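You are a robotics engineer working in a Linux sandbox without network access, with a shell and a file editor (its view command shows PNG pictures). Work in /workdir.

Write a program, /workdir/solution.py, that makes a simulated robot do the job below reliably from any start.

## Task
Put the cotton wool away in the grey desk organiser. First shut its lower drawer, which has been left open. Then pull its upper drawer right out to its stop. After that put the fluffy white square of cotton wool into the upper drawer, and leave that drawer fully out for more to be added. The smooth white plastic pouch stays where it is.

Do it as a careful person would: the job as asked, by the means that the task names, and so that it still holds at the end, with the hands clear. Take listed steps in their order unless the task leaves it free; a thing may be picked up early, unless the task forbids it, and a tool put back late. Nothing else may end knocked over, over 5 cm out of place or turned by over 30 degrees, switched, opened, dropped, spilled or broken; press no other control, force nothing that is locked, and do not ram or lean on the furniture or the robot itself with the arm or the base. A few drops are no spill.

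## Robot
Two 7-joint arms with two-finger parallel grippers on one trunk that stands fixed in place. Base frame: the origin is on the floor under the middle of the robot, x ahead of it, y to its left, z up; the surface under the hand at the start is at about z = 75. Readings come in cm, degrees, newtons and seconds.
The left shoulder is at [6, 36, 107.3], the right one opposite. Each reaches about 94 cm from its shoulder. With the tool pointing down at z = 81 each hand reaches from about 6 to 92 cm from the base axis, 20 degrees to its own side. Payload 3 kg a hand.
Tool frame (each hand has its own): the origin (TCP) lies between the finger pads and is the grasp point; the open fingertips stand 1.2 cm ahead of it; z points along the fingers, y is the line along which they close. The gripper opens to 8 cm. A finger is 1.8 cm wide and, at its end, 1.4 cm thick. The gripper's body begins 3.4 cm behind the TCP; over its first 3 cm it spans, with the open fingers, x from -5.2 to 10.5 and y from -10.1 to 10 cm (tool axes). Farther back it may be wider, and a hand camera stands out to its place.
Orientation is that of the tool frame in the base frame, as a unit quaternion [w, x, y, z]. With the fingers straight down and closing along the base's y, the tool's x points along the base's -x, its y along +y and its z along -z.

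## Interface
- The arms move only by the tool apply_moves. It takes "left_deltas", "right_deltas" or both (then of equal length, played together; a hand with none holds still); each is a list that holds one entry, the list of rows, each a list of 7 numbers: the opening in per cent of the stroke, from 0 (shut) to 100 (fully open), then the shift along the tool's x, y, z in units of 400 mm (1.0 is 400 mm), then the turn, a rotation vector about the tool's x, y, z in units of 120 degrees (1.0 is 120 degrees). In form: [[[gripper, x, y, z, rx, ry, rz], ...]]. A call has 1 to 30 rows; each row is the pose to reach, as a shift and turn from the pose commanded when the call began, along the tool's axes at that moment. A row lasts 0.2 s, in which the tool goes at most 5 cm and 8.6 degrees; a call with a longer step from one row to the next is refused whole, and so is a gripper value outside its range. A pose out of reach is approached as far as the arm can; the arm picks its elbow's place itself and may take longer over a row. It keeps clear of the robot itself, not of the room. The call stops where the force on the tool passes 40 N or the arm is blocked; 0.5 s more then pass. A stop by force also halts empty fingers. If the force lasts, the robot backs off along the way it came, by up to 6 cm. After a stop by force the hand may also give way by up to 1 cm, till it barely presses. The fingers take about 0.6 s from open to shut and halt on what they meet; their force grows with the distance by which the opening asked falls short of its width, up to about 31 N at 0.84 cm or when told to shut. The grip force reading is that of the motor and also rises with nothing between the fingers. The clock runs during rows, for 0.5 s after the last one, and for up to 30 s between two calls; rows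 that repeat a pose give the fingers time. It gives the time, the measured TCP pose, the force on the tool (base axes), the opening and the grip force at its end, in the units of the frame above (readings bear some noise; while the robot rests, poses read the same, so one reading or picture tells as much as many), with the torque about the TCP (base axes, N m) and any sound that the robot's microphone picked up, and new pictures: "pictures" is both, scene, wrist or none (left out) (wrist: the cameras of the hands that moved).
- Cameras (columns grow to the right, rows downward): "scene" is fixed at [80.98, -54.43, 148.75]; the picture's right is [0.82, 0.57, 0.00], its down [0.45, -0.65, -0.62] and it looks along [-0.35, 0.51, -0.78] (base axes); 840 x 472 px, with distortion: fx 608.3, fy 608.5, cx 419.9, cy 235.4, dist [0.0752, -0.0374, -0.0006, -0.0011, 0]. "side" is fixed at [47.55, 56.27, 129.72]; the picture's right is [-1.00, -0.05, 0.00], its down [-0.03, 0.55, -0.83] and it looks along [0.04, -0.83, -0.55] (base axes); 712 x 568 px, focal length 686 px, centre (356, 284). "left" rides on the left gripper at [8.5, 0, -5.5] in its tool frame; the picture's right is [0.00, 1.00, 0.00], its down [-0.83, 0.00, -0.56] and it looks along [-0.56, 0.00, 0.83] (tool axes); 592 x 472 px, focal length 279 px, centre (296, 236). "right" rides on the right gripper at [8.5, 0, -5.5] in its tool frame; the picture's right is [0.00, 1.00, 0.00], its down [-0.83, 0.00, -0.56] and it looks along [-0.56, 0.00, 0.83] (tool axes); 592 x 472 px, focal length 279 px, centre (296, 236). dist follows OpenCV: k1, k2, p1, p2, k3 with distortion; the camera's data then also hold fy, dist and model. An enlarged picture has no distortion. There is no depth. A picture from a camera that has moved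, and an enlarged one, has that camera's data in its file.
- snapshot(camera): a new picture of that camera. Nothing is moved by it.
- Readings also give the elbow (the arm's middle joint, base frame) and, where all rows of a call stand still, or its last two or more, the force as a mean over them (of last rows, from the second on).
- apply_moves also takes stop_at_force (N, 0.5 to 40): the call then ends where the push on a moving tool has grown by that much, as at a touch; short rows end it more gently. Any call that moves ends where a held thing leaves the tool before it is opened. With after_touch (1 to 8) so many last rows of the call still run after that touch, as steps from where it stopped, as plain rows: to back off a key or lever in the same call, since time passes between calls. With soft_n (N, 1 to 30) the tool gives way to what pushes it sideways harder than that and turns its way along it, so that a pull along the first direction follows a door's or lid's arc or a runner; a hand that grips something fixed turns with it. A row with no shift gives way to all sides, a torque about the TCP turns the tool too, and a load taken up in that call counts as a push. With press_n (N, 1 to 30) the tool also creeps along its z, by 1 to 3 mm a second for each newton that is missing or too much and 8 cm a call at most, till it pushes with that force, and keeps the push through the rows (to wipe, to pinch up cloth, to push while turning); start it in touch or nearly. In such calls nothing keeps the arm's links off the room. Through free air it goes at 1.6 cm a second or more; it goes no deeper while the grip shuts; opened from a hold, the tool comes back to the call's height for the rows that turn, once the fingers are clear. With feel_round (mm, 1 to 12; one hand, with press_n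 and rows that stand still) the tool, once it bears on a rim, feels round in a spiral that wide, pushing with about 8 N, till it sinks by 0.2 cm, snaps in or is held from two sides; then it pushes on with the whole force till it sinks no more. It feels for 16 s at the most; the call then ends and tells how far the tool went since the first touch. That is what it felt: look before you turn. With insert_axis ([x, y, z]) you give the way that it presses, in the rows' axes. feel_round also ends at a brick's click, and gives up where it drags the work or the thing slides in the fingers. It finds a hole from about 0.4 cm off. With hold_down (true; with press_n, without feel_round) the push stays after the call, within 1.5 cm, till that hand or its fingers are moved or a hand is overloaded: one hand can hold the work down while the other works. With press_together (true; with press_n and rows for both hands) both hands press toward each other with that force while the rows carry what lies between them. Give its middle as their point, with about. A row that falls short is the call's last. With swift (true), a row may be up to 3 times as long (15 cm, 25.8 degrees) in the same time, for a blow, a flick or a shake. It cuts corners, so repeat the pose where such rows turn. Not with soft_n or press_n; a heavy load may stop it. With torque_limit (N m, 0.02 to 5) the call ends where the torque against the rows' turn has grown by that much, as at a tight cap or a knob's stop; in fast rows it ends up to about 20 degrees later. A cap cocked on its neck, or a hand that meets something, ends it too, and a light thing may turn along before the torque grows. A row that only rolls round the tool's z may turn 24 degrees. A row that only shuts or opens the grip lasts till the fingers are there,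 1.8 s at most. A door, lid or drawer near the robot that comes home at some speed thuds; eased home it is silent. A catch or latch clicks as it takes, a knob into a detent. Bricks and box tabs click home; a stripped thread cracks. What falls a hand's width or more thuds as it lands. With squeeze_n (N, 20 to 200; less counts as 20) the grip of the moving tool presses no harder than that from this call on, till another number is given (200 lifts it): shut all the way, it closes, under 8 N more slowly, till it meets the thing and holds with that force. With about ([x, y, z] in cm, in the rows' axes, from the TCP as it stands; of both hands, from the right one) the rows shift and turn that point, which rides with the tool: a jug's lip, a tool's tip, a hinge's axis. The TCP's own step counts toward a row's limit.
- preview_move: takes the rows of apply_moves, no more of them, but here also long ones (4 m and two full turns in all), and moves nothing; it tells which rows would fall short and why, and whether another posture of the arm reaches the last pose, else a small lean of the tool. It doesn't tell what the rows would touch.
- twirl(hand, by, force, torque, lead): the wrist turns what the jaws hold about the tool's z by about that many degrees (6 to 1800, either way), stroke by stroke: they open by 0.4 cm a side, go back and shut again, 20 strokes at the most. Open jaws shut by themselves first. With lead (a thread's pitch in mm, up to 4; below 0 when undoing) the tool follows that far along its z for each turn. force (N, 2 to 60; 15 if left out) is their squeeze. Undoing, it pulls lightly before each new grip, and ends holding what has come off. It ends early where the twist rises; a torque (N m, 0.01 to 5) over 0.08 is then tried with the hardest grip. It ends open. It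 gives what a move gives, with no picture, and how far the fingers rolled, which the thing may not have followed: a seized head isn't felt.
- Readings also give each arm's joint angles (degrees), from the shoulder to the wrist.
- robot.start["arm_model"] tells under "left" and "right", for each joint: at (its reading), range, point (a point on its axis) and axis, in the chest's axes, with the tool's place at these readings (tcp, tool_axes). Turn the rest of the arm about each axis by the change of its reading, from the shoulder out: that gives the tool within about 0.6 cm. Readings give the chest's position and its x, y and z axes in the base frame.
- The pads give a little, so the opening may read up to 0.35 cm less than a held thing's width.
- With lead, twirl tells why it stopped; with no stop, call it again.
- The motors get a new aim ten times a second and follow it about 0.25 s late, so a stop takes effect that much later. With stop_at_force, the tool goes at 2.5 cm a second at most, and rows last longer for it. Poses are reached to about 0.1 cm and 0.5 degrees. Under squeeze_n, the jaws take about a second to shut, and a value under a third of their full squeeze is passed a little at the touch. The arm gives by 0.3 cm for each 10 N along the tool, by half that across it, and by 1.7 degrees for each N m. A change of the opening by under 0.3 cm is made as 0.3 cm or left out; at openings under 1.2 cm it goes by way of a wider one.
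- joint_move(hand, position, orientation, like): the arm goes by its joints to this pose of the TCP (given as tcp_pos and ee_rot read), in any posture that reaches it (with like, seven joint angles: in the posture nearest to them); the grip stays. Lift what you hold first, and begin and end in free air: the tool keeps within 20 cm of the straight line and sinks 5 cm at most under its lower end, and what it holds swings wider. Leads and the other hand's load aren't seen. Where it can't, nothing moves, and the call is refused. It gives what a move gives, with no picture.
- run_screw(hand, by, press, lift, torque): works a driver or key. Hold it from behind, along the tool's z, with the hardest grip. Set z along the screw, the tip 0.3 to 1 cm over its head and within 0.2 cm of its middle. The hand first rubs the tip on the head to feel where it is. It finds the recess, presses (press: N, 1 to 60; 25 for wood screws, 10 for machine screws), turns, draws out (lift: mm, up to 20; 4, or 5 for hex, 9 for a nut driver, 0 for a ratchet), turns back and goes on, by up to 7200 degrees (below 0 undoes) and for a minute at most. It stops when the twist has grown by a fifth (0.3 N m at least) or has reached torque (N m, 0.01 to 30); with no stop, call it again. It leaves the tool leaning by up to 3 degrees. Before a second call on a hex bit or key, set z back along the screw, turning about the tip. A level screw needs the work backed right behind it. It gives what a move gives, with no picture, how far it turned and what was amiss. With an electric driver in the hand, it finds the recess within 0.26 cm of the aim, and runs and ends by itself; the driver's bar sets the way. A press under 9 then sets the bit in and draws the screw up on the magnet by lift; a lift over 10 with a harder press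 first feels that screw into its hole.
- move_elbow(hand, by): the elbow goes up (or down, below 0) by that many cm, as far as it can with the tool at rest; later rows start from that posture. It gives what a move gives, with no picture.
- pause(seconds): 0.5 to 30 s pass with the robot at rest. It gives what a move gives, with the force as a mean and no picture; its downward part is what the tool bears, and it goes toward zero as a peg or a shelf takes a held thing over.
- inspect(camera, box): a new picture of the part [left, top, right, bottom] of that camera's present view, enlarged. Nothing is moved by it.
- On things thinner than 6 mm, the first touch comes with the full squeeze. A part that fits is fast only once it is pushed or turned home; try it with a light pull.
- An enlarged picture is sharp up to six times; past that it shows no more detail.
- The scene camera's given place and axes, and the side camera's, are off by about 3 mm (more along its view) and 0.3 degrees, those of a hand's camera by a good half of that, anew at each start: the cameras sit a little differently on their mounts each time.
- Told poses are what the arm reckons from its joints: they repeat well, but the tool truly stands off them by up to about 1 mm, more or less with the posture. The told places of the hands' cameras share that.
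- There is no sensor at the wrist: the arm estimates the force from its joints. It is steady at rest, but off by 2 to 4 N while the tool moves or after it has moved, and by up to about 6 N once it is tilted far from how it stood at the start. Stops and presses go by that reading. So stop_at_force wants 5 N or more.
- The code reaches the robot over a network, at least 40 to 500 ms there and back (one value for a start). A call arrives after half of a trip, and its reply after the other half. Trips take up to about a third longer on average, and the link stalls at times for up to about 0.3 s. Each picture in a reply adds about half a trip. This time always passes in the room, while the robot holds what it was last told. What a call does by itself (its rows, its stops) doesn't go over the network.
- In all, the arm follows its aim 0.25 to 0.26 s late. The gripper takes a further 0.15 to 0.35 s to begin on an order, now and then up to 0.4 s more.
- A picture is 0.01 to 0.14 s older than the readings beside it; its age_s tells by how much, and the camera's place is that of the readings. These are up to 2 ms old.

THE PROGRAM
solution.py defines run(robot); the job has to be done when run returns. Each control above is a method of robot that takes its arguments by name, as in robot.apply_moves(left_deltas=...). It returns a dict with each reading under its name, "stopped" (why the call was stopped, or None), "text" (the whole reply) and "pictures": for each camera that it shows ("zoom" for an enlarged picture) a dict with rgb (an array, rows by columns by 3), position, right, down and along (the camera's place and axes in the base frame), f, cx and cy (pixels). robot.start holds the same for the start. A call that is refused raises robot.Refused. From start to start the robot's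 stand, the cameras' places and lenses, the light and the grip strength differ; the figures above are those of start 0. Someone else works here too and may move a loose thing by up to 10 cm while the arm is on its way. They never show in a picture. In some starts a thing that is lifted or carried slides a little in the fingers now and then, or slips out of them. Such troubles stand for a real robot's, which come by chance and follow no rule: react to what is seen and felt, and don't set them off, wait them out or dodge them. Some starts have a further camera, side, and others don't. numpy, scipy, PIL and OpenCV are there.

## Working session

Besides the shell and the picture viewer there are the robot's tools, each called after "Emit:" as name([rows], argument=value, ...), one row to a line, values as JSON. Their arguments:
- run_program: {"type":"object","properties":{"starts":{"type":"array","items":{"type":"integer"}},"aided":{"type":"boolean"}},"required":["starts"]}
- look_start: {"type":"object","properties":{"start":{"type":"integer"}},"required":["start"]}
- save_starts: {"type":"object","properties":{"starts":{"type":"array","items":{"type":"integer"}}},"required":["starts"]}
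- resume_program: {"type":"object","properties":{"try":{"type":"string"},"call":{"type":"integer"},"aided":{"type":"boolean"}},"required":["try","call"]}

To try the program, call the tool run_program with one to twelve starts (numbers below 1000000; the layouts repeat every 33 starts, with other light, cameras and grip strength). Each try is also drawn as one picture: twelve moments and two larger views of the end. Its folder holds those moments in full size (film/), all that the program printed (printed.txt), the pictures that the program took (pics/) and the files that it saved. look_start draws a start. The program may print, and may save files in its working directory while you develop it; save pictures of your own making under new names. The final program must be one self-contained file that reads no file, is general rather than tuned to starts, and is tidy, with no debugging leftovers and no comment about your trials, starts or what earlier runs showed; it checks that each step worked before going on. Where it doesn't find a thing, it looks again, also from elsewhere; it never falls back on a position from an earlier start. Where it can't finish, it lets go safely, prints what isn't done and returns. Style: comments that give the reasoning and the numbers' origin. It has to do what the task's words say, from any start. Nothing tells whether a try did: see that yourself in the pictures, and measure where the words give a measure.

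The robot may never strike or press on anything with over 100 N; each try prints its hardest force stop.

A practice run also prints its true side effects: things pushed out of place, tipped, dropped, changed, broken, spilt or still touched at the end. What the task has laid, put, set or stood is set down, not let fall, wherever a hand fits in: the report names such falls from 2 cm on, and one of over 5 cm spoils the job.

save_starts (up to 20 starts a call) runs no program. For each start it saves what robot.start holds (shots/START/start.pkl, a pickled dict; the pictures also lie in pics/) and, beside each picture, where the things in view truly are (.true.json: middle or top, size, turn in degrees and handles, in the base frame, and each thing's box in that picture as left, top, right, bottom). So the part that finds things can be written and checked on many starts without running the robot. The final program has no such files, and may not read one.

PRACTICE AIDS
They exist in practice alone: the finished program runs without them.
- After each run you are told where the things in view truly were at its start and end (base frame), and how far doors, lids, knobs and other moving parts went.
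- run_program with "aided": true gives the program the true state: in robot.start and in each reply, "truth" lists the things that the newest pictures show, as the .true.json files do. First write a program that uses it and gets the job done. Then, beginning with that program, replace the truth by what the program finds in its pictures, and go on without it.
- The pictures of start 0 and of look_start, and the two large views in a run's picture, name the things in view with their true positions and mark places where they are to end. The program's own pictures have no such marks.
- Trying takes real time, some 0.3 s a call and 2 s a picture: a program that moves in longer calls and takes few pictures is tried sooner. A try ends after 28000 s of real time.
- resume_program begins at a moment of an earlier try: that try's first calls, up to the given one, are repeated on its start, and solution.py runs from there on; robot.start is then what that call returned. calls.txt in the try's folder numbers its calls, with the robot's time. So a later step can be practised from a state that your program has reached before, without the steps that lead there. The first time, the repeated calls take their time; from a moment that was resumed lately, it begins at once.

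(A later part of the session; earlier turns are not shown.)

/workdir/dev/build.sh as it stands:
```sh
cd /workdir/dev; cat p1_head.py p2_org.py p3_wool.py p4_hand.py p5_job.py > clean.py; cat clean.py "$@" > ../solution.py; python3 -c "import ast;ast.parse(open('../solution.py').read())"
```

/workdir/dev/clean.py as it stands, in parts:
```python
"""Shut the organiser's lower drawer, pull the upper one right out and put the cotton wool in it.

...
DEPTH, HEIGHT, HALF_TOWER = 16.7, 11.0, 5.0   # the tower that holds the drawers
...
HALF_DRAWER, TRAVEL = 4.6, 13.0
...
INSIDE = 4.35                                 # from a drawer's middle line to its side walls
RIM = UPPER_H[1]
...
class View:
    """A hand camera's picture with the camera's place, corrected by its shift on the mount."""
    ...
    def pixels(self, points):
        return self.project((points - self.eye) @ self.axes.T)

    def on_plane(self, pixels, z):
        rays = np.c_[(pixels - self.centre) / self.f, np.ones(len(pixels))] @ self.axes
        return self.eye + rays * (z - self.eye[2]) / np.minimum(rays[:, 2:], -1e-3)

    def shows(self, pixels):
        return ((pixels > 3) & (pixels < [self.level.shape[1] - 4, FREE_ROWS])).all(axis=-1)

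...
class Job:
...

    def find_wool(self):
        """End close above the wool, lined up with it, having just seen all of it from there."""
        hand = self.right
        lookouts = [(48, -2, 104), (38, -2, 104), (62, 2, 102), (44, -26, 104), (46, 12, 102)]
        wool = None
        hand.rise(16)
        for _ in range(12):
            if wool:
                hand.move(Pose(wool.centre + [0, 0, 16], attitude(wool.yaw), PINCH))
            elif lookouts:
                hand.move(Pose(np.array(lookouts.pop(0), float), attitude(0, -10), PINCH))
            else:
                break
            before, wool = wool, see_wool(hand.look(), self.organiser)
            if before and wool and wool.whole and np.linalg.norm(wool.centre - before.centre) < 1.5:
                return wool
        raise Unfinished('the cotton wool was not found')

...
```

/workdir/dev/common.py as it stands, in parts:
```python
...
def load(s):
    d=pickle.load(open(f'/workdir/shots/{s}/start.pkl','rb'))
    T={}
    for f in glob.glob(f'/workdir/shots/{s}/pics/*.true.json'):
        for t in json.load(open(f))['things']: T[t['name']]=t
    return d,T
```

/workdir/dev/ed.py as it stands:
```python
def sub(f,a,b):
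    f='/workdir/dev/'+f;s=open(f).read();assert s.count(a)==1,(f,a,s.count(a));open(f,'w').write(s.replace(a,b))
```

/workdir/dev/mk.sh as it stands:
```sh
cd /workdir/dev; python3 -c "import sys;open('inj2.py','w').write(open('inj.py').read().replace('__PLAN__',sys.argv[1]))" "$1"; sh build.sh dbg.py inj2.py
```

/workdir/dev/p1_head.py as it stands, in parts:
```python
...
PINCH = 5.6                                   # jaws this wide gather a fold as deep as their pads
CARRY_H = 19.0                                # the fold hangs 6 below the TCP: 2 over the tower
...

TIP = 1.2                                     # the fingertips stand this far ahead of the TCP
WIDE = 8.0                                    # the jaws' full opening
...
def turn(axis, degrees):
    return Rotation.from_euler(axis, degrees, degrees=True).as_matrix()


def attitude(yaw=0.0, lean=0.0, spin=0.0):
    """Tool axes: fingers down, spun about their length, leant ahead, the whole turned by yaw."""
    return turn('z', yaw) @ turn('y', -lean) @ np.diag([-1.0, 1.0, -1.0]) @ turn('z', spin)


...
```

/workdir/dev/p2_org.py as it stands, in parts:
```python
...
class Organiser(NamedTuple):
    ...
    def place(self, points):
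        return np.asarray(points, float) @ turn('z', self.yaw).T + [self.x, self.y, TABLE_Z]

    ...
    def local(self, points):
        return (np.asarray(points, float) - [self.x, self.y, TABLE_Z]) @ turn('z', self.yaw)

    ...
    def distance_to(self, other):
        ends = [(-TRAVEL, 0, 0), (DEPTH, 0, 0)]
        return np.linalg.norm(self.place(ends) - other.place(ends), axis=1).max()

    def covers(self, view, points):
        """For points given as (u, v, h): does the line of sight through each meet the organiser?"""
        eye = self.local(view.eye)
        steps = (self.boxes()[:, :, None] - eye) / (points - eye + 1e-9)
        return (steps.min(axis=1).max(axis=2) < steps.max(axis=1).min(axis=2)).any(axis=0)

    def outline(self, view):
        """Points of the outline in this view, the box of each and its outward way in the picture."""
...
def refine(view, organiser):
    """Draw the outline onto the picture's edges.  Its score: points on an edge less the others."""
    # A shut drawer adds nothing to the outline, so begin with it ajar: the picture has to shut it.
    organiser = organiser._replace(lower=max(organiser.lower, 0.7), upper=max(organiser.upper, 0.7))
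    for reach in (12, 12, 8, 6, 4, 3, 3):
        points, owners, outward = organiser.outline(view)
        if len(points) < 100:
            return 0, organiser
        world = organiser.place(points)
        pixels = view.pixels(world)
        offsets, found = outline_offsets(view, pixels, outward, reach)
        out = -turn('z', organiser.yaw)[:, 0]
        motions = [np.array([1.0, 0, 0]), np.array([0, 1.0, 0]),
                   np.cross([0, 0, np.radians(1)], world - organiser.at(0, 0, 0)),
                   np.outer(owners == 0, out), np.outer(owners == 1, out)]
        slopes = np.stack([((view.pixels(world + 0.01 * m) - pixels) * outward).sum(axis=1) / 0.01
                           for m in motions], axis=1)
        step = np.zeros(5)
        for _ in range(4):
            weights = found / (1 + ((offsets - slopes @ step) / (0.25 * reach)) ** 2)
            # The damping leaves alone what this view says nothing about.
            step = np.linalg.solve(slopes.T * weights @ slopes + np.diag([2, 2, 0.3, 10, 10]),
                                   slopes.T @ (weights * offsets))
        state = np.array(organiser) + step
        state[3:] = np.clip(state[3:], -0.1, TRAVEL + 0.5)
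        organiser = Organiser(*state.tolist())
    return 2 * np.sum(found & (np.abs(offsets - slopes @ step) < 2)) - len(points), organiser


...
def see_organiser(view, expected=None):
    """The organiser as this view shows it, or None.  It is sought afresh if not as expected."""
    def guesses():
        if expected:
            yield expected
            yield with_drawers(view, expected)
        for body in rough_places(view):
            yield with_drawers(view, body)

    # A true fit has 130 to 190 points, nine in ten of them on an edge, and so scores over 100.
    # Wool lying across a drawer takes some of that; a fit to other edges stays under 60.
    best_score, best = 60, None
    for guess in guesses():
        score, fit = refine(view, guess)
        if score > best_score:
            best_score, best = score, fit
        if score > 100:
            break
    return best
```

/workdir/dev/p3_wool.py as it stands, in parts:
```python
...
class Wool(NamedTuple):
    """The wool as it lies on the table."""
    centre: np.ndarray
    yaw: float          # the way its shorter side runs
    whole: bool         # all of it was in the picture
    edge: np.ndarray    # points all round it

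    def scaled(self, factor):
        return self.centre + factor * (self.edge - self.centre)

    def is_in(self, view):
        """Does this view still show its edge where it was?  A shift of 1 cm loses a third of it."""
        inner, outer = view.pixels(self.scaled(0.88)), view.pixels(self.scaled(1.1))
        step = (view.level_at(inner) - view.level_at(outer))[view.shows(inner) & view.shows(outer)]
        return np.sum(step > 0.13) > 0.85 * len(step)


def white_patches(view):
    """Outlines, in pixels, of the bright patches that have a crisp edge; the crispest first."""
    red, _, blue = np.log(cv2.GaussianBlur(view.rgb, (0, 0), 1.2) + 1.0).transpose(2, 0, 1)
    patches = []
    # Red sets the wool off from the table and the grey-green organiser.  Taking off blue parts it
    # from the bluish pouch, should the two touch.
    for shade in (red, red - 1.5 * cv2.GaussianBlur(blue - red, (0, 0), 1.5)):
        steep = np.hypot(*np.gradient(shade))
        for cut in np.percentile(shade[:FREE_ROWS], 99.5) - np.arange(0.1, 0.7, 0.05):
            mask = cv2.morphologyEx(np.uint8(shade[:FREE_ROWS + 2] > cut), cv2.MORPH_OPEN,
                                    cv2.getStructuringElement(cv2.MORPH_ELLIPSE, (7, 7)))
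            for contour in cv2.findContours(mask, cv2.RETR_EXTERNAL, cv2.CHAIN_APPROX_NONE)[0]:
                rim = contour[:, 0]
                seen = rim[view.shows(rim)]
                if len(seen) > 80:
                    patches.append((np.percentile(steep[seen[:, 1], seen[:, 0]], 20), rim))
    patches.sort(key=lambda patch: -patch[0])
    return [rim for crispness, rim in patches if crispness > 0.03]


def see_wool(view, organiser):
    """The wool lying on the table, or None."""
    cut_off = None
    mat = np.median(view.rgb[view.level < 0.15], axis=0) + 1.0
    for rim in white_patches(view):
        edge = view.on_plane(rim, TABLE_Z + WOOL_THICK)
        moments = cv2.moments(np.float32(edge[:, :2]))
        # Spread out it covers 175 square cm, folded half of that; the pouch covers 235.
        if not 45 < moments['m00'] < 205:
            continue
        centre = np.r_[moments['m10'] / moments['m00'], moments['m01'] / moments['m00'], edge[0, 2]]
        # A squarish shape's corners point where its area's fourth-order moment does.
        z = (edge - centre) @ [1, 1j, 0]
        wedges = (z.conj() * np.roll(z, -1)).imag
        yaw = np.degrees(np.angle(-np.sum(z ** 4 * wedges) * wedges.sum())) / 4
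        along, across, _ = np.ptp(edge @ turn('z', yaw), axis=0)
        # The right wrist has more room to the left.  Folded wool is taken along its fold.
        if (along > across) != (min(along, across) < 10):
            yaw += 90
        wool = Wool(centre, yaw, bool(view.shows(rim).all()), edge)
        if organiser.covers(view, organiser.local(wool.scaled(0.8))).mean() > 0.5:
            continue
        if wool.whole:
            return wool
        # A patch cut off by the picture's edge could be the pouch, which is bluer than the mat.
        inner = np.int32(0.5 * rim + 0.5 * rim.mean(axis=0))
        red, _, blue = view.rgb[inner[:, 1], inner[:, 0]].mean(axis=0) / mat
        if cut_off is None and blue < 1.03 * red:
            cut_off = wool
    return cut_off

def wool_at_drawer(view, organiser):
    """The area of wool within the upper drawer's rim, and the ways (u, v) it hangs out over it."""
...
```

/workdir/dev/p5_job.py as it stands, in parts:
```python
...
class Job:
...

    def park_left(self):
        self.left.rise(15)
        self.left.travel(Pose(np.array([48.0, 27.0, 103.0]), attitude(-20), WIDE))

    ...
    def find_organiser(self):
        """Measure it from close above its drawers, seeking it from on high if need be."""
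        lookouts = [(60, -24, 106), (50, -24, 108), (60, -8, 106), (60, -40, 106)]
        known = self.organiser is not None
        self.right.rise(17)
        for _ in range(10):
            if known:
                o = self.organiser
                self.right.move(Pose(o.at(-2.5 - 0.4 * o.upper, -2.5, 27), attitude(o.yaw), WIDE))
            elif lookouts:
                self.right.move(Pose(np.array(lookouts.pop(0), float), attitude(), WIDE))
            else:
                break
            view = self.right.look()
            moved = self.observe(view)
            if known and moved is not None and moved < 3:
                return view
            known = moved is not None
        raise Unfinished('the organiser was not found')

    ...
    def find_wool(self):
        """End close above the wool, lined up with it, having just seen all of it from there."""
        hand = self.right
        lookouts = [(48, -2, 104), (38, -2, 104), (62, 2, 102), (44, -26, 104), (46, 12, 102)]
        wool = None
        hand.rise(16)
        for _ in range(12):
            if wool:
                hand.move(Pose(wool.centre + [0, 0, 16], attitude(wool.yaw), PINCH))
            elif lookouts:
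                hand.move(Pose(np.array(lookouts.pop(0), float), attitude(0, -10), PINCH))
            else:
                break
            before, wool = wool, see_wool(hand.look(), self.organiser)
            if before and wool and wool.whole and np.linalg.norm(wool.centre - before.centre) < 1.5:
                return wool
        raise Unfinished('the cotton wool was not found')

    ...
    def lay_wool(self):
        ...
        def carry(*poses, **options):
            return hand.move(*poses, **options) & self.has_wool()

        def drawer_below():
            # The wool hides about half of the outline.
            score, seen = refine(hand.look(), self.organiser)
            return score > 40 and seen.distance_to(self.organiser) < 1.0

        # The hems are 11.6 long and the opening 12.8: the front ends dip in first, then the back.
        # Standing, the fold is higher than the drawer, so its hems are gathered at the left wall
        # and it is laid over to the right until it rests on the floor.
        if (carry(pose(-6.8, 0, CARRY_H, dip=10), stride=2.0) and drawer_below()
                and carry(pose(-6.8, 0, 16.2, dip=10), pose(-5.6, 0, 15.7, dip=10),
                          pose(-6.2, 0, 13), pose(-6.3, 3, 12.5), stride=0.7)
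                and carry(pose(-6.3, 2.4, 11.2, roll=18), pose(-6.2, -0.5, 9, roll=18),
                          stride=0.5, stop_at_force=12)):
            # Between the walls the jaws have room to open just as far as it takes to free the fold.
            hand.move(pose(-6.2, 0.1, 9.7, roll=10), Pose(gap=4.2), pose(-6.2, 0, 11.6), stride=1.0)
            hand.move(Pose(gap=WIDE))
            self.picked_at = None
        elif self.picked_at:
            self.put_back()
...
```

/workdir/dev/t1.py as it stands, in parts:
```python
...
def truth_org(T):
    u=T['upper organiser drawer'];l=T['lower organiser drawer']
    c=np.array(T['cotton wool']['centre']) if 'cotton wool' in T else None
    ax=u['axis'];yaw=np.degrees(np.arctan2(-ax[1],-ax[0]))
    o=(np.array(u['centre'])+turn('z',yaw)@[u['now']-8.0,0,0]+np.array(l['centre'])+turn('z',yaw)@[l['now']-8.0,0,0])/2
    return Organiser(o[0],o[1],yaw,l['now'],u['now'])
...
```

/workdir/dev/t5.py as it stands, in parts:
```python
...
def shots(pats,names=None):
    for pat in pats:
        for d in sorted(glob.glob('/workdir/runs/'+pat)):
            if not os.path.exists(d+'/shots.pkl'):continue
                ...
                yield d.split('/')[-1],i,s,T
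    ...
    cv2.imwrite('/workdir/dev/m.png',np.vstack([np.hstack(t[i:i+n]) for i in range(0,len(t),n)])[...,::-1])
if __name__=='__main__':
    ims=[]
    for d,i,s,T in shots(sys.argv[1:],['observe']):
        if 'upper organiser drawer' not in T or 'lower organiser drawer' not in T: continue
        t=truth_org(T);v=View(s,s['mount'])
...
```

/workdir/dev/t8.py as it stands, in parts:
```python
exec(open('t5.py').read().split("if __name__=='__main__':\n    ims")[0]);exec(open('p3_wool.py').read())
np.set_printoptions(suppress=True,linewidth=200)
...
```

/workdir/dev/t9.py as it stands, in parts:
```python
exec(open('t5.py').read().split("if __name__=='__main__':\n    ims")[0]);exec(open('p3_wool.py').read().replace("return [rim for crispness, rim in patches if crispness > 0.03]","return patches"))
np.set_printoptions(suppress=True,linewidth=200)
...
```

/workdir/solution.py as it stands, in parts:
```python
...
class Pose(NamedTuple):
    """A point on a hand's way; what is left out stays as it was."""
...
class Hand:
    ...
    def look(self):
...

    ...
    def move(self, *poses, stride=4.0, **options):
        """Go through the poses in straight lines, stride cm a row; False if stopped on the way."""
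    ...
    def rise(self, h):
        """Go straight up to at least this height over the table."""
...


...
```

View /workdir/dev/m.png

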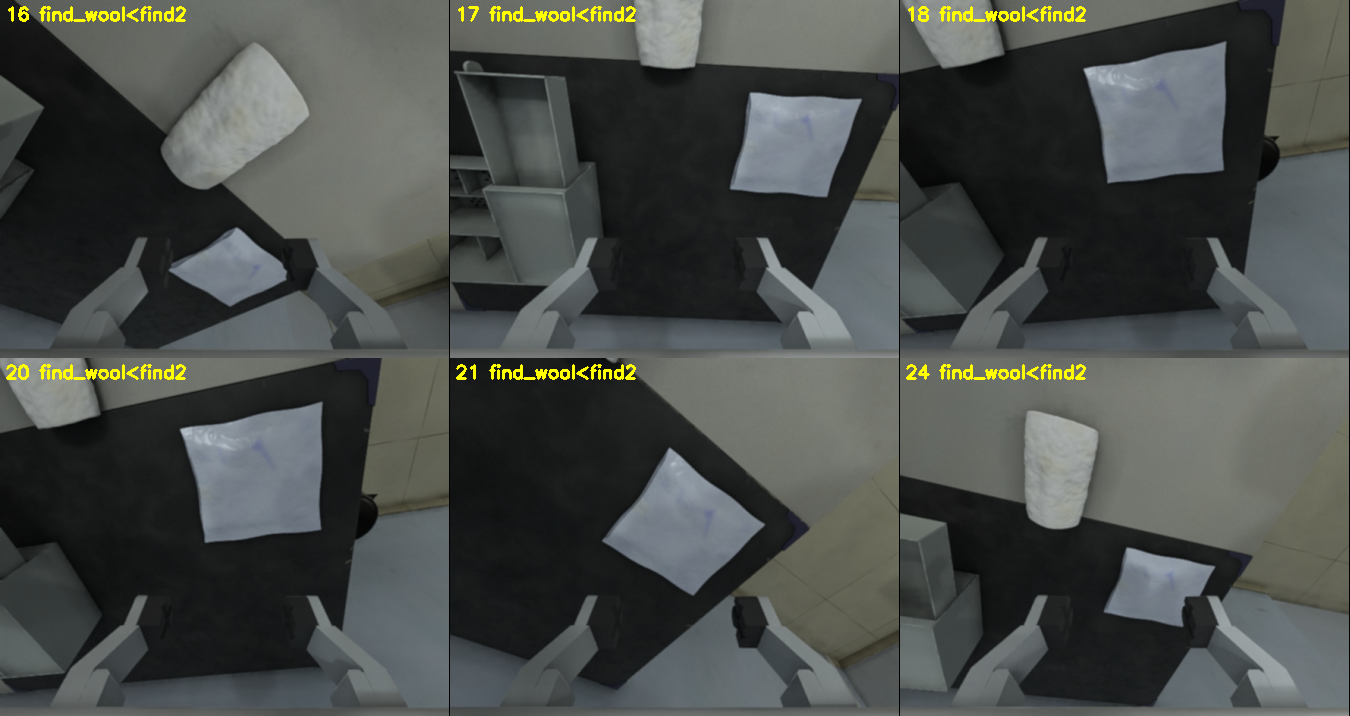

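```bash
cd /workdir/dev; cat > t10.py <<'E'
exec(open('t5.py').read().split("if __name__=='__main__':\n    ims")[0]);exec(open('p3_wool.py').read().replace("return [rim for crispness, rim in patches if crispness > 0.03]","return patches"))
np.set_printoptions(suppress=True,linewidth=200)
G=[];B=[]
for d,i,s,T in shots(['017*','018*','020*','021*'],['find_wool']):
    v=View(s,s['mount'])
    if 'upper organiser drawer' in T and 'lower organiser drawer' in T:t=truth_org(T)
    mat=np.median(v.rgb[v.level < 0.15], axis=0) + 1.0
    w=np.array(T['cotton wool']['centre'][:2]) if 'cotton wool' in T else np.zeros(2)
    got=False
    for c,rim in white_patches(v):
        e=v.on_plane(rim,75.6);m=cv2.moments(np.float32(e[:,:2]))
        if c<0.012 or not 45<m['m00']<205:continue
        ce=np.r_[m['m10'],m['m01']]/m['m00']
        inner = np.int32(0.5 * rim + 0.5 * rim.mean(axis=0));r,g,b=v.rgb[inner[:, 1], inner[:, 0]].mean(axis=0)/mat
        sol=m['m00']/cv2.contourArea(cv2.convexHull(np.float32(e[:,:2])))
        row=[c,m['m00'],*ce,v.shows(rim).all(),b/r,g/r,r,sol,np.linalg.norm(ce-[6,-36])]
        if np.linalg.norm(ce-w)<5:
            if not got:G.append(row)
            got=True
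        elif t.covers(v,t.local(e.mean(0)+.8*(e-e.mean(0)))).mean()<.5:B.append(row)
G=np.array(G);B=np.array(B)
print(np.percentile(G,[0,5,50,95,100],axis=0).round(2),len(G),len(B))
B=B[B[:,-1]<75]
print(B[::max(1,len(B)//30)].round(2))
E
python3 t10.py
```

```text
[[  0.02  52.12  41.71 -10.07   0.     0.86   0.91   1.8    0.6   47.11]
 [  0.03  86.9   42.25  -8.69   0.     0.89   0.93   5.45   0.95  49.28]
 [  0.13 183.92  46.62  -0.8    1.     0.93   0.96   6.01   0.99  54.49]
 [  0.14 186.41  57.5    4.34   1.     0.97   0.99   6.67   0.99  58.84]
 [  0.15 188.22  59.31   4.69   1.     1.01   1.01   7.42   0.99  62.67]] 103 969
[[  0.02 198.07  58.71  17.32   0.     1.06   1.01   5.9    0.91  74.97]
 [  0.23  69.38  54.27  17.91   0.     1.02   0.95   6.79   0.96  72.36]
 [  0.12  67.36  54.3   17.92   0.     1.02   0.95   6.81   0.96  72.39]
 [  0.02  46.92  54.05  17.7    0.     1.02   0.95   6.83   0.79  72.06]
 [  0.16  61.7   56.07  17.74   0.     1.03   0.99   5.45   0.95  73.46]
 [  0.05  57.39  56.1   17.83   0.     1.03   0.99   5.44   0.94  73.54]
 [  0.23  68.26  53.63  19.34   0.     1.03   0.99   5.63   0.96  73.01]
 [  0.1   65.96  53.66  19.38   0.     1.03   0.99   5.63   0.95  73.07]
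 [  0.01 193.67  59.64  13.65   0.     1.04   1.01   5.44   0.91  73.09]
 [  0.15  69.56  55.42  14.15   0.     1.03   1.     5.84   0.96  70.4 ]
 [  0.03  64.95  55.42  14.28   0.     1.03   1.     5.86   0.94  70.5 ]
 [  0.16  76.26  52.96  21.95   0.     1.09   1.02   5.29   0.96  74.58]
 [  0.04  69.72  52.91  22.04   0.     1.09   1.02   5.31   0.9   74.63]
 [  0.16  81.74  54.8   19.2    0.     1.08   1.01   5.6    0.96  73.67]
 [  0.07  78.31  54.86  19.2    0.     1.09   1.01   5.59   0.96  73.72]
 [  0.02 104.41  58.86  15.41   1.     1.     0.95   5.96   0.81  73.74]
 [  0.17  82.33  56.51  18.26   0.     1.04   0.98   5.66   0.96  74.13]
 [  0.04  72.39  56.4   17.81   0.     1.04   0.98   5.67   0.91  73.72]
 [  0.02 140.    47.67 -15.53   0.     0.9    0.96   3.95   0.98  46.42]
 [  0.08  52.95  50.78  13.96   0.     0.89   0.95   5.     0.98  67.09]
 [  0.12  57.15  50.73  14.03   0.     0.88   0.98   5.13   0.98  67.11]
 [  0.05  53.51  50.75  14.3    0.     0.88   0.98   5.13   0.98  67.32]
 [  0.1   58.76  50.7   14.26   0.     0.89   0.95   5.06   0.98  67.26]
 [  0.05 178.62  62.05  13.82   0.     1.09   1.     5.34   0.95  74.99]
 [  0.18  82.96  58.91  14.22   0.     1.06   1.01   5.51   0.97  72.95]
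 [  0.06  78.25  58.97  14.23   0.     1.06   1.01   5.49   0.95  73.  ]
 [  0.23  83.74  54.31  20.66   0.     1.06   0.99   6.     0.97  74.46]
 [  0.1   80.28  54.36  20.71   0.     1.06   0.99   5.99   0.95  74.53]
 [  0.29  83.4   54.08  17.2    0.     1.06   0.99   5.77   0.96  71.71]
 [  0.18  79.5   54.12  17.35   0.     1.06   0.99   5.75   0.96  71.84]
 [  0.08  76.07  54.17  17.4    0.     1.06   0.99   5.76   0.96  71.92]
 [  0.25  72.16  53.85  17.25   0.     1.05   0.99   5.66   0.96  71.59]
 [  0.15  69.52  53.84  17.29   0.     1.05   0.99   5.65   0.95  71.62]
 [  0.04  61.99  53.77  17.67   0.     1.05   0.99   5.67   0.94  71.85]]
```

```bash
cd /workdir/dev; python3 - <<'E'
from ed import sub
sub('p1_head.py',"TIP = 1.2 ","RIGHT_SHOULDER, REACH = (6.0, -36.0), 76.0     # with the fingers down the arm is stretched at 78\nTIP = 1.2 ")
sub('p1_head.py',"76.0     #","76.0    #")
sub('p2_org.py',"            return 0, organiser","            return -np.inf, organiser")
sub('p2_org.py','''    # Wool lying across a drawer takes some of that; a fit to other edges stays under 60.
''','''    # Wool hanging out of a drawer takes some of that; a fit to other edges stays under 60.
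''')
sub('p2_org.py','''            break
    return best
''','''            break
    return best


def still_there(view, organiser):
    """Is the organiser where it was?  The wool may hide half of its outline from this view."""
    score, fit = refine(view, organiser)
    return score > -15 and fit.distance_to(organiser) < 1.0
''')
sub('p3_wool.py','''        # A squarish shape's corners point where its area's fourth-order moment does.
        z = (edge - centre) @ [1, 1j, 0]
        wedges = (z.conj() * np.roll(z, -1)).imag
        yaw = np.degrees(np.angle(-np.sum(z ** 4 * wedges) * wedges.sum())) / 4
        along, across, _ = np.ptp(edge @ turn('z', yaw), axis=0)
        # The right wrist has more room to the left.  Folded wool is taken along its fold.
        if (along > across) != (min(along, across) < 10):
            yaw += 90
        wool = Wool(centre, yaw, bool(view.shows(rim).all()), edge)
        if organiser.covers(view, organiser.local(wool.scaled(0.8))).mean() > 0.5:
            continue
''','''        wool = Wool(centre, fold_line(edge - centre), bool(view.shows(rim).all()), edge)
        if (np.linalg.norm(centre[:2] - RIGHT_SHOULDER) > REACH
                or organiser.covers(view, organiser.local(wool.scaled(0.8))).mean() > 0.5):
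            continue
''')
sub('p3_wool.py','''def see_wool(view, organiser):''','''def fold_line(edge):
    """The yaw along which to fold wool that has this edge about its centre."""
    z = edge @ [1, 1j, 0]
    wedges = np.abs((z.conj() * np.roll(z, -1)).imag)
    stretch = np.sum(z ** 2 * wedges) / np.sum(np.abs(z) ** 2 * wedges)
    if abs(stretch) > 0.3:
        # With sides more unequal than 3 to 4 it is folded or arched already, along its length.
        yaw = np.angle(stretch, deg=True) / 2
    else:
        # A square's corners point where its area's fourth-order moment does.  Only the shorter
        # side fits into the drawer's length.
        yaw = np.angle(-np.sum(z ** 4 * wedges), deg=True) / 4
        along, across, _ = np.ptp(edge @ turn('z', yaw), axis=0)
        yaw += 90 * (along > across)
    # The right wrist has more room to the left.
    return (yaw + 45) % 180 - 45


def see_wool(view, organiser):''')
sub('p3_wool.py',"# the way its shorter side runs","# the way its fold is to run")
sub('p5_job.py',"Pose(np.array([48.0, 27.0, 103.0]), attitude(-20), WIDE)","Pose(np.array([46.0, 40.0, 103.0]), attitude(-20), WIDE)")
sub('p5_job.py','''    def park_left(self):
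''','''    def park_left(self):
        """Before its own shoulder, which leaves the right hand room wherever the wool may be."""
''')
sub('p5_job.py','''            if known and moved is not None and moved < 3:
                return view
''','''            if known and (still_there(view, o) if moved is None else moved < 3):
                return view
''')
sub('p5_job.py','''        """End close above the wool, lined up with it, having just seen all of it from there."""
        hand = self.right
        lookouts = [(48, -2, 104), (38, -2, 104), (62, 2, 102), (44, -26, 104), (46, 12, 102)]
        wool = None
        hand.rise(16)
        for _ in range(12):
            if wool:
                hand.move(Pose(wool.centre + [0, 0, 16], attitude(wool.yaw), PINCH))
            elif lookouts:
                hand.move(Pose(np.array(lookouts.pop(0), float), attitude(0, -10), PINCH))
            else:
                break
            before, wool = wool, see_wool(hand.look(), self.organiser)
            if before and wool and wool.whole and np.linalg.norm(wool.centre - before.centre) < 1.5:
                return wool
        raise''','''        """Seek the wool from on high, then from close above it, until two views agree."""
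        hand, before = self.right, None
        hand.rise(16)
        for lookout in (48, -2, 104), (38, -2, 104), (62, 2, 102), (44, -26, 104), (46, 12, 102):
            pose = Pose(np.array(lookout, float), attitude(0, -10), PINCH)
            for _ in range(3):
                hand.move(pose)
                wool = see_wool(hand.look(), self.organiser)
                if not wool:
                    break
                if wool.whole and before and np.linalg.norm(wool.centre - before.centre) < 1.5:
                    return wool
                before, pose = wool, Pose(wool.centre + [0, 0, 16], attitude(wool.yaw))
        raise''')
sub('p5_job.py','''        def drawer_below():
            # The wool hides about half of the outline.
            score, seen = refine(hand.look(), self.organiser)
            return score > 40 and seen.distance_to(self.organiser) < 1.0

''','')
sub('p5_job.py','''        if (carry(pose(-6.8, 0, CARRY_H, dip=10), stride=2.0) and drawer_below()
''','''        if (carry(pose(-6.8, 0, CARRY_H, dip=10), stride=2.0)
                and still_there(hand.look(), self.organiser)
''')
E
sh mk.sh "{26:('drop',.82,19),27:('drop',1.,19),28:('off',1.5,0,0),29:('org',3,0,0),30:('move',-17,11,0),31:('move',-14,23,20),32:('drop',1.05,17),33:('drop',.92,18)}"; grep -n "PLAN=" ../runs/021_start26/solution.py
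```

```text
852:_PLAN={23:('drop',0,12),24:('drop',.45,19),25:('drop',.65,19),26:('drop',.82,19),27:('drop',1,19),28:('off',1.5,0,0),29:('off',-1.5,0,0),30:('off',0,2,15),31:('gone',-3,3),32:('org',3,-5,8)}
```

View /workdir/start0/pics/000_scene.png

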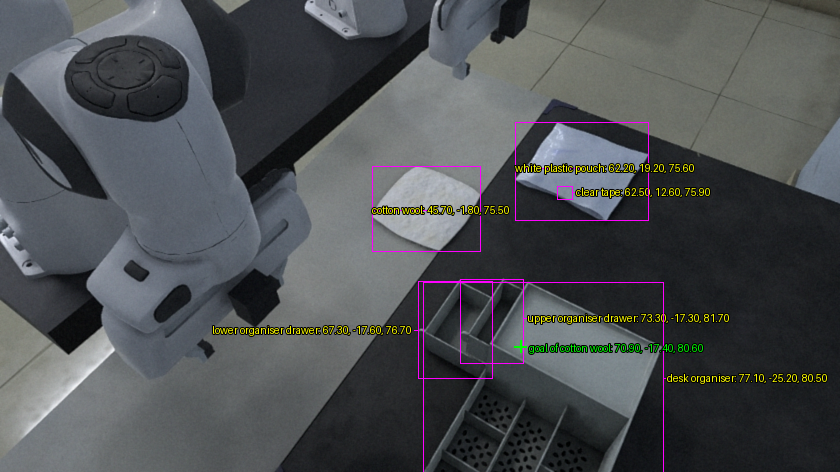

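Emit:
run_program(starts=[26,27,28,29,30,31,32,33], aided=true)

```text
start 26: the program ran to its end; ended at 206 s after 104 calls; force stops 0; side effects: none; picture: runs/022_start26/film.png
truly, at the start (base frame, cm): lower organiser drawer middle [62.6, -19.8, 76.7], slid to 9.0 (shut 0.0, open 13.0); upper organiser drawer middle [68.6, -20.1, 81.7], slid to 3.0 (shut 0.0, open 13.0); cotton wool middle [42.9, -1.6, 75.5], its own corners [[37.3, 5.2, 75.2], [36.4, -7.8, 75.3], [48.7, -8.6, 75.2], [49.5, 4.6, 75.2]], 100% lying open; upper organiser drawer inside top [68.6, -20.1, 80.6], turned -93.0 degrees; clear tape middle [61.2, 10.8, 75.9]; white plastic pouch middle [61.7, 17.4, 75.6]; desk organiser middle [71.4, -28.5, 80.5], turned -93.0 degrees
truly, at the end (base frame, cm): lower organiser drawer middle [71.5, -20.6, 76.7], slid to 0.0 (shut 0.0, open 13.0); upper organiser drawer middle [58.5, -20.2, 81.7], slid to 13.0 (shut 0.0, open 13.0); cotton wool middle [57.7, -20.9, 82.8], its own corners [[51.1, -16.9, 80.9], [52.3, -24.1, 86.7], [63.0, -24.2, 81.0], [62.5, -16.1, 84.2]], 61% lying open; upper organiser drawer inside top [58.6, -20.1, 80.6], turned -92.0 degrees; desk organiser middle [71.5, -28.7, 80.5], turned -92.0 degrees; white plastic pouch middle [61.7, 17.4, 75.6]; clear tape middle [61.2, 10.8, 75.9]
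truly, parts that move: lower organiser drawer slides from 0 (shut) to 130 (open) mm: 90 at the start, -0 to 90 on the way, 0 at the end; upper organiser drawer slides from 0 (shut) to 130 (open) mm: 30 at the start, 30 to 130 on the way, 130 at the end
PLAN 26 ('drop', 0.82, 19)
thuds 0

start 27: the program ran to its end; ended at 118 s after 62 calls; force stops 0; side effects: none; picture: runs/022_start27/film.png
truly, at the start (base frame, cm): lower organiser drawer middle [65.1, -19.6, 76.7], slid to 9.0 (shut 0.0, open 13.0); upper organiser drawer middle [71.1, -20.3, 81.7], slid to 3.0 (shut 0.0, open 13.0); cotton wool middle [46.5, -0.4, 75.5], its own corners [[41.2, 6.7, 75.2], [39.7, -6.2, 75.3], [51.9, -7.7, 75.2], [53.4, 5.5, 75.2]], 100% lying open; clear tape middle [65.5, 11.0, 75.9]; white plastic pouch middle [66.3, 17.6, 75.6]; desk organiser middle [73.5, -28.8, 80.5], turned -96.0 degrees
truly, at the end (base frame, cm): lower organiser drawer middle [74.1, -20.6, 76.7], slid to 0.0 (shut 0.0, open 13.0); upper organiser drawer middle [61.2, -19.1, 81.7], slid to 13.0 (shut 0.0, open 13.0); cotton wool middle [60.0, -18.8, 82.7], its own corners [[53.9, -16.5, 80.9], [53.6, -20.1, 80.9], [64.7, -23.6, 80.8], [64.6, -15.2, 80.8]], 55% lying open; upper organiser drawer inside top [61.3, -19.1, 80.6], turned -97.0 degrees; desk organiser middle [73.5, -28.7, 80.5], turned -97.0 degrees; white plastic pouch middle [66.3, 17.6, 75.6]; clear tape middle [65.5, 11.0, 75.9]
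truly, parts that move: lower organiser drawer slides from 0 (shut) to 130 (open) mm: 90 at the start, -0 to 90 on the way, 0 at the end; upper organiser drawer slides from 0 (shut) to 130 (open) mm: 30 at the start, 30 to 130 on the way, 130 at the end
PLAN 27 ('drop', 1.0, 19)
thuds 1

start 28: the program ran to its end; ended at 124 s after 64 calls; force stops 0; side effects: none; picture: runs/022_start28/film.png
truly, at the start (base frame, cm): lower organiser drawer middle [65.3, -17.1, 76.7], slid to 9.0 (shut 0.0, open 13.0); upper organiser drawer middle [71.3, -17.4, 81.7], slid to 3.0 (shut 0.0, open 13.0); cotton wool middle [45.5, 1.0, 75.5], its own corners [[39.8, 7.8, 75.2], [39.1, -5.3, 75.3], [51.4, -6.0, 75.2], [52.0, 7.2, 75.2]], 100% lying open; upper organiser drawer inside top [71.4, -17.3, 80.6], turned -93.0 degrees; desk organiser middle [74.2, -25.6, 80.5], turned -93.0 degrees; clear tape middle [63.8, 13.5, 75.9]; white plastic pouch middle [64.2, 20.1, 75.6]
truly, at the end (base frame, cm): lower organiser drawer middle [74.5, -17.5, 76.7], slid to 0.0 (shut 0.0, open 13.0); upper organiser drawer middle [61.5, -16.8, 81.7], slid to 13.0 (shut 0.0, open 13.0); cotton wool middle [60.6, -17.0, 81.8], its own corners [[54.5, -13.3, 81.2], [54.4, -16.0, 80.9], [66.7, -15.7, 80.9], [66.4, -13.3, 80.8]], 57% lying open; upper organiser drawer inside top [61.6, -16.7, 80.6], turned -93.0 degrees; desk organiser middle [74.3, -25.6, 80.5], turned -93.0 degrees; white plastic pouch middle [64.2, 20.1, 75.6]; clear tape middle [63.8, 13.5, 75.9]
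truly, parts that move: lower organiser drawer slides from 0 (shut) to 130 (open) mm: 90 at the start, -0 to 90 on the way, 0 at the end; upper organiser drawer slides from 0 (shut) to 130 (open) mm: 30 at the start, 30 to 130 on the way, 130 at the end
PLAN 28 ('off', 1.5, 0, 0)
thuds 0

start 29: the program ran to its end; ended at 161 s after 86 calls; force stops 0; side effects: none; picture: runs/022_start29/film.png
truly, at the start (base frame, cm): lower organiser drawer middle [64.8, -23.9, 76.7], slid to 9.0 (shut 0.0, open 13.0); upper organiser drawer middle [70.8, -24.3, 81.7], slid to 3.0 (shut 0.0, open 13.0); cotton wool middle [45.2, -5.6, 75.5], its own corners [[39.6, 1.2, 75.2], [38.7, -11.8, 75.3], [51.0, -12.7, 75.2], [51.7, 0.5, 75.2]], 100% lying open; upper organiser drawer inside top [70.8, -24.3, 80.6], turned -94.0 degrees; clear tape middle [63.6, 6.6, 75.9]; white plastic pouch middle [64.1, 13.3, 75.6]; desk organiser middle [73.6, -32.6, 80.5], turned -94.0 degrees
truly, at the end (base frame, cm): lower organiser drawer middle [73.8, -24.4, 76.7], slid to 0.0 (shut 0.0, open 13.0); upper organiser drawer middle [60.8, -23.6, 81.7], slid to 13.0 (shut 0.0, open 13.0); cotton wool middle [60.0, -23.2, 82.2], its own corners [[54.0, -23.3, 81.0], [53.6, -26.7, 81.3], [65.2, -23.4, 80.8], [66.0, -24.3, 81.3]], 47% lying open; upper organiser drawer inside top [60.9, -23.6, 80.6], turned -94.0 degrees; desk organiser middle [73.6, -32.6, 80.5], turned -94.0 degrees; white plastic pouch middle [64.1, 13.3, 75.6]; clear tape middle [63.6, 6.6, 75.9]
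truly, parts that move: lower organiser drawer slides from 0 (shut) to 130 (open) mm: 90 at the start, -0 to 90 on the way, 0 at the end; upper organiser drawer slides from 0 (shut) to 130 (open) mm: 30 at the start, 30 to 130 on the way, 130 at the end
PLAN 29 ('org', 3, 0, 0)
thuds 0

start 30: the program ran to its end; ended at 171 s after 88 calls; force stops 0; side effects: none; picture: runs/022_start30/film.png
truly, at the start (base frame, cm): lower organiser drawer middle [63.5, -16.8, 76.7], slid to 9.0 (shut 0.0, open 13.0); upper organiser drawer middle [69.5, -16.6, 81.7], slid to 3.0 (shut 0.0, open 13.0); cotton wool middle [42.4, -0.3, 75.5], its own corners [[36.2, 6.0, 75.2], [36.4, -7.0, 75.3], [48.8, -6.8, 75.2], [48.4, 6.4, 75.2]], 100% lying open; upper organiser drawer inside top [69.6, -16.6, 80.6], turned -89.0 degrees; clear tape middle [59.6, 13.6, 75.9]; white plastic pouch middle [59.5, 20.2, 75.6]; desk organiser middle [73.0, -24.7, 80.5], turned -89.0 degrees
truly, at the end (base frame, cm): lower organiser drawer middle [72.5, -16.4, 76.7], slid to 0.0 (shut 0.0, open 13.0); upper organiser drawer middle [59.5, -16.7, 81.7], slid to 13.0 (shut 0.0, open 13.0); cotton wool middle [59.2, -16.7, 81.8], its own corners [[65.5, -13.0, 81.5], [52.7, -13.8, 80.8], [52.4, -16.0, 81.0], [65.6, -15.0, 80.9]], 58% lying open; upper organiser drawer inside top [59.6, -16.7, 80.6], turned -89.0 degrees; desk organiser middle [73.1, -24.6, 80.5], turned -89.0 degrees; white plastic pouch middle [59.5, 20.2, 75.6]; clear tape middle [59.6, 13.6, 75.9]
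truly, parts that move: lower organiser drawer slides from 0 (shut) to 130 (open) mm: 90 at the start, -0 to 90 on the way, 0 at the end; upper organiser drawer slides from 0 (shut) to 130 (open) mm: 30 at the start, 30 to 130 on the way, 130 at the end
PLAN 30 ('move', -17, 11, 0)
thuds 0

start 31: the program ran to its end; ended at 155 s after 84 calls; force stops 0; side effects: none; picture: runs/022_start31/film.png
truly, at the start (base frame, cm): lower organiser drawer middle [66.6, -19.3, 76.7], slid to 9.0 (shut 0.0, open 13.0); upper organiser drawer middle [72.6, -18.6, 81.7], slid to 3.0 (shut 0.0, open 13.0); cotton wool middle [44.2, -4.7, 75.5], its own corners [[37.4, 1.1, 75.2], [38.8, -11.9, 75.3], [51.1, -10.6, 75.2], [49.5, 2.5, 75.2]], 100% lying open; upper organiser drawer inside top [72.6, -18.6, 80.6], turned -84.0 degrees; clear tape middle [60.1, 10.6, 75.9]; white plastic pouch middle [59.4, 17.2, 75.6]; desk organiser middle [76.8, -26.3, 80.5], turned -84.0 degrees
truly, at the end (base frame, cm): lower organiser drawer middle [75.5, -18.2, 76.7], slid to 0.0 (shut 0.0, open 13.0); upper organiser drawer middle [62.6, -19.7, 81.7], slid to 13.0 (shut 0.0, open 13.0); cotton wool middle [61.5, -19.6, 82.1], its own corners [[55.3, -17.5, 80.8], [55.2, -21.4, 81.1], [66.0, -15.9, 81.3], [66.8, -15.0, 81.1]], 54% lying open; upper organiser drawer inside top [62.7, -19.6, 80.6], turned -84.0 degrees; desk organiser middle [76.8, -26.3, 80.5], turned -84.0 degrees; white plastic pouch middle [59.4, 17.2, 75.6]; clear tape middle [60.1, 10.6, 75.9]
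truly, parts that move: lower organiser drawer slides from 0 (shut) to 130 (open) mm: 90 at the start, -0 to 90 on the way, 0 at the end; upper organiser drawer slides from 0 (shut) to 130 (open) mm: 30 at the start, 30 to 130 on the way, 130 at the end
PLAN 31 ('move', -14, 23, 20)
thuds 0

start 32: the program ran to its end; ended at 116 s after 62 calls; force stops 0; side effects: none; picture: runs/022_start32/film.png
truly, at the start (base frame, cm): lower organiser drawer middle [68.5, -17.5, 76.7], slid to 9.0 (shut 0.0, open 13.0); upper organiser drawer middle [74.5, -17.0, 81.7], slid to 3.0 (shut 0.0, open 13.0); cotton wool middle [46.7, -2.0, 75.5], its own corners [[40.2, 4.1, 75.2], [41.1, -9.0, 75.3], [53.3, -8.2, 75.2], [52.3, 5.0, 75.2]], 100% lying open; upper organiser drawer inside top [74.6, -17.0, 80.6], turned -86.0 degrees; clear tape middle [63.2, 12.6, 75.9]; white plastic pouch middle [62.8, 19.3, 75.6]; desk organiser middle [78.4, -24.9, 80.5], turned -86.0 degrees
truly, at the end (base frame, cm): lower organiser drawer middle [77.5, -16.8, 76.7], slid to 0.0 (shut 0.0, open 13.0); upper organiser drawer middle [64.5, -17.7, 81.7], slid to 13.0 (shut 0.0, open 13.0); cotton wool middle [63.2, -18.3, 82.8], its own corners [[56.8, -14.1, 81.2], [57.7, -22.0, 81.4], [69.5, -21.3, 81.0], [68.1, -13.4, 80.8]], 57% lying open; upper organiser drawer inside top [64.6, -17.6, 80.6], turned -86.0 degrees; desk organiser middle [78.4, -24.9, 80.5], turned -86.0 degrees; white plastic pouch middle [62.8, 19.3, 75.6]; clear tape middle [63.2, 12.6, 75.9]
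truly, parts that move: lower organiser drawer slides from 0 (shut) to 130 (open) mm: 90 at the start, -0 to 90 on the way, 0 at the end; upper organiser drawer slides from 0 (shut) to 130 (open) mm: 30 at the start, 30 to 130 on the way, 130 at the end
PLAN 32 ('drop', 1.05, 17)
thuds 0

start 33: the program ran to its end; ended at 111 s after 62 calls; force stops 0; side effects: none; picture: runs/022_start33/film.png
truly, at the start (base frame, cm): lower organiser drawer middle [67.3, -17.6, 76.7], slid to 9.0 (shut 0.0, open 13.0); upper organiser drawer middle [73.3, -17.3, 81.7], slid to 3.0 (shut 0.0, open 13.0); cotton wool middle [45.7, -1.8, 75.5], its own corners [[39.3, 4.3, 75.2], [40.0, -8.7, 75.3], [52.3, -8.1, 75.2], [51.5, 5.1, 75.2]], 100% lying open; upper organiser drawer inside top [73.4, -17.3, 80.6], turned -87.0 degrees; clear tape middle [62.5, 12.6, 75.9]; white plastic pouch middle [62.2, 19.2, 75.6]; desk organiser middle [77.1, -25.2, 80.5], turned -87.0 degrees
truly, at the end (base frame, cm): lower organiser drawer middle [76.4, -17.1, 76.7], slid to 0.0 (shut 0.0, open 13.0); upper organiser drawer middle [63.4, -17.8, 81.7], slid to 13.0 (shut 0.0, open 13.0); cotton wool middle [60.6, -17.1, 83.3], its own corners [[53.7, -14.5, 86.8], [56.1, -22.3, 82.0], [67.2, -21.3, 80.8], [63.3, -13.9, 80.7]], 57% lying open; upper organiser drawer inside top [63.5, -17.8, 80.6], turned -87.0 degrees; desk organiser middle [77.1, -25.2, 80.5], turned -87.0 degrees; white plastic pouch middle [62.2, 19.2, 75.6]; clear tape middle [62.5, 12.6, 75.9]
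truly, parts that move: lower organiser drawer slides from 0 (shut) to 130 (open) mm: 90 at the start, -0 to 90 on the way, 0 at the end; upper organiser drawer slides from 0 (shut) to 130 (open) mm: 30 at the start, 30 to 130 on the way, 130 at the end
PLAN 33 ('drop', 0.92, 18)
thuds 0
```

```bash
cd /workdir; cat > dev/ends.py <<'E'
import pickle,cv2,numpy as np,sys,glob
t=[]
for d in sorted(glob.glob('/workdir/runs/'+sys.argv[1])):
    S=pickle.load(open(d+'/shots.pkl','rb'));s=S[-1]
    w={a['name']:a for a in s.get('truth') or []}.get('cotton wool')
    o=cv2.resize(s['rgb'][30:300,220:470],None,fx=1.5,fy=1.5,interpolation=cv2.INTER_CUBIC);cv2.putText(o,f"{d.split('start')[-1]} top {w and w['top_z']}",(5,20),0,.6,(255,255,0),2);t.append(o)
while len(t)%4:t.append(t[0]*0)
cv2.imwrite('/workdir/dev/m.png',np.vstack([np.hstack(t[i:i+4]) for i in range(0,len(t),4)])[...,::-1])
E
python3 dev/ends.py '022*'; grep -h "drawer (" runs/022_start26/log.txt runs/022_start33/log.txt
```

```text
    drawer (np.float64(0.0), [])
    drawer (np.float64(48.1875), [(-1, 0), (0, 1)])
    drawer (np.float64(43.8125), [(-1, 0), (0, 1)])
    drawer (np.float64(58.3125), [(-1, 0), (0, 1)])
    drawer (np.float64(77.1875), [])
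    drawer (np.float64(0.0), [])
    drawer (np.float64(20.1875), [])
    drawer (np.float64(37.0625), [])
```

View /workdir/dev/m.png

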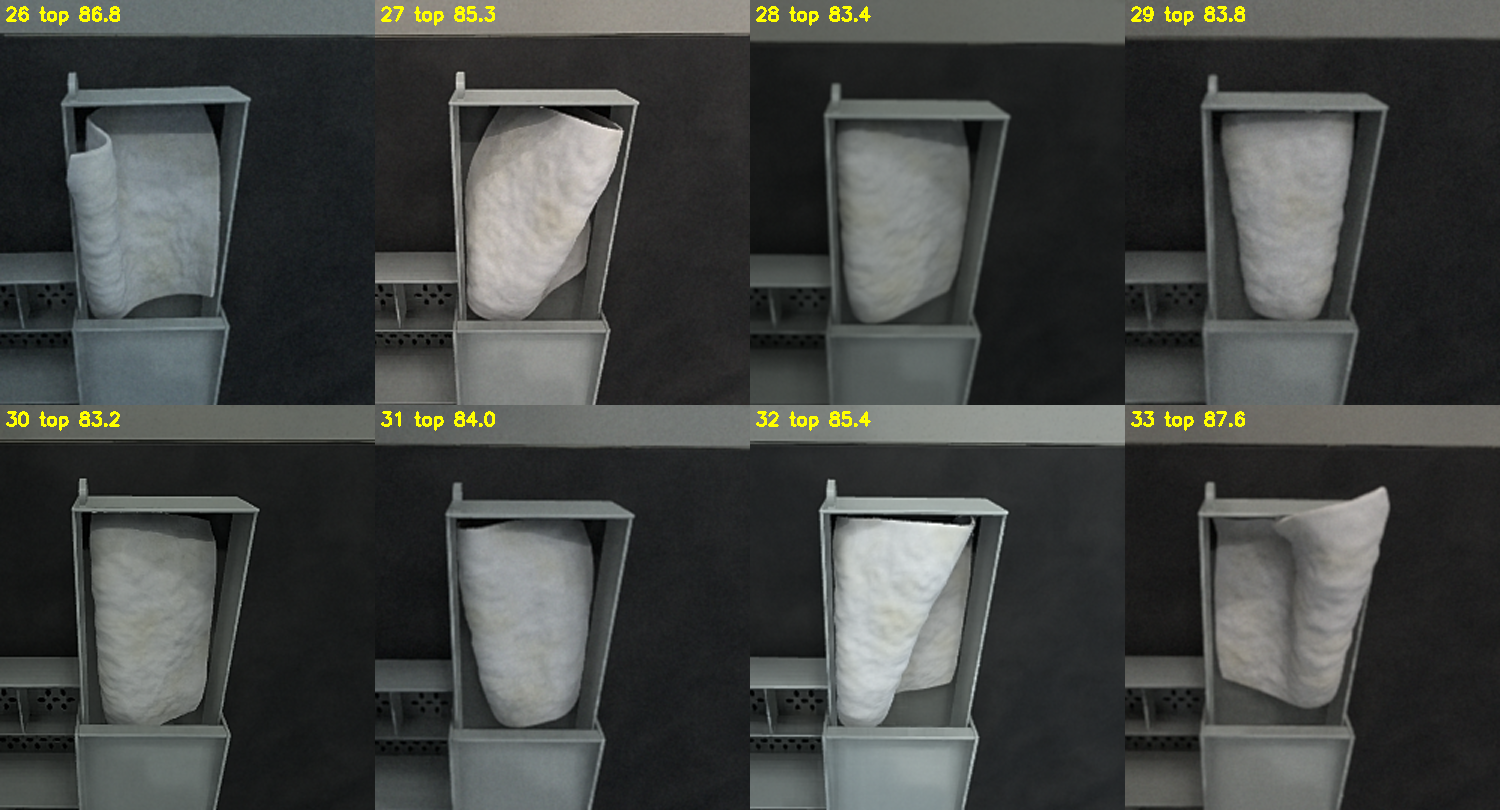

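```bash
cd /workdir/dev; cat > t11.py <<'E'
exec(open('t5.py').read().split("if __name__=='__main__':\n    ims")[0]);exec(open('p3_wool.py').read())
np.set_printoptions(suppress=True,linewidth=200)
u, v = np.mgrid[-TRAVEL - 2.5:6:0.25, -8:8:0.25]
def dmap(view,o,k=4):
    red, green, _ = np.log(cv2.GaussianBlur(view.rgb, (0, 0), 1.5) + 1.0).transpose(2, 0, 1)
    px=view.pixels(o.place(np.dstack([u, v, np.where(u > 0, HEIGHT, RIM)])))
    val=ndimage.map_coordinates(green+k*(red-green),[px[...,1],px[...,0]],order=1)
    return val-np.percentile(val[(u > 1.5) & (abs(v) < 3.5)], 30)
last=None;ims=[]
for d,i,s,T in shots(['017*','018*','020*','021*','022*'],['find_organiser<stow','<stow']):
    if 'find_org' not in s['name'] and 'observe' not in s['name']:continue
    V=View(s,s['mount'])
    if 'upper organiser drawer' in T and 'lower organiser drawer' in T:t=truth_org(T)
    if np.linalg.norm(t.local(s['read']['right_tcp_pos'])-[-7.7,-2.5,27])>2:continue
    o=see_organiser(V,t) or t
    m=dmap(V,o)
    if d!=last: last=d;empty=m;print();print(d,end=' ');continue
    w=ndimage.binary_opening(m>np.maximum(empty,-0.6)+0.2,np.ones((3,3)))
    beyond = {(-1, 0): -TRAVEL - u, (1, 0): u, (0, -1): -INSIDE - v, (0, 1): v - INSIDE}
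    within = w & (np.max(list(beyond.values()), axis=0) < 0)
    W=T.get('cotton wool')
    print('|',W and W['top_z'],round(wool_at_drawer(V,o)[0]),round(within.sum()/16),[round(float(w[f>.4].sum()/16),1) for f in beyond.values() if w[f>.4].any()] or '',end=' ')
    if d.startswith('022'):
        f=lambda a:np.uint8(np.clip(128+200*a,0,255))
        ims.append(np.hstack([f(m),f(m-np.maximum(empty,-.6)),np.uint8(w*200+within*55)]))
while len(ims)%5:ims.append(ims[0]*0)
cv2.imwrite('m.png',cv2.resize(np.vstack([np.hstack(ims[i:i+5]) for i in range(0,len(ims),5)]),None,fx=1.5,fy=1.5))
E
python3 t11.py
```

```text
Traceback (most recent call last):
  File "/workdir/dev/t11.py", line 14, in <module>
    if np.linalg.norm(t.local(s['read']['right_tcp_pos'])-[-7.7,-2.5,27])>2:continue
                              ~~~~~~~~~^^^^^^^^^^^^^^^^^
KeyError: 'right_tcp_pos'
```

View /workdir/dev/m.png

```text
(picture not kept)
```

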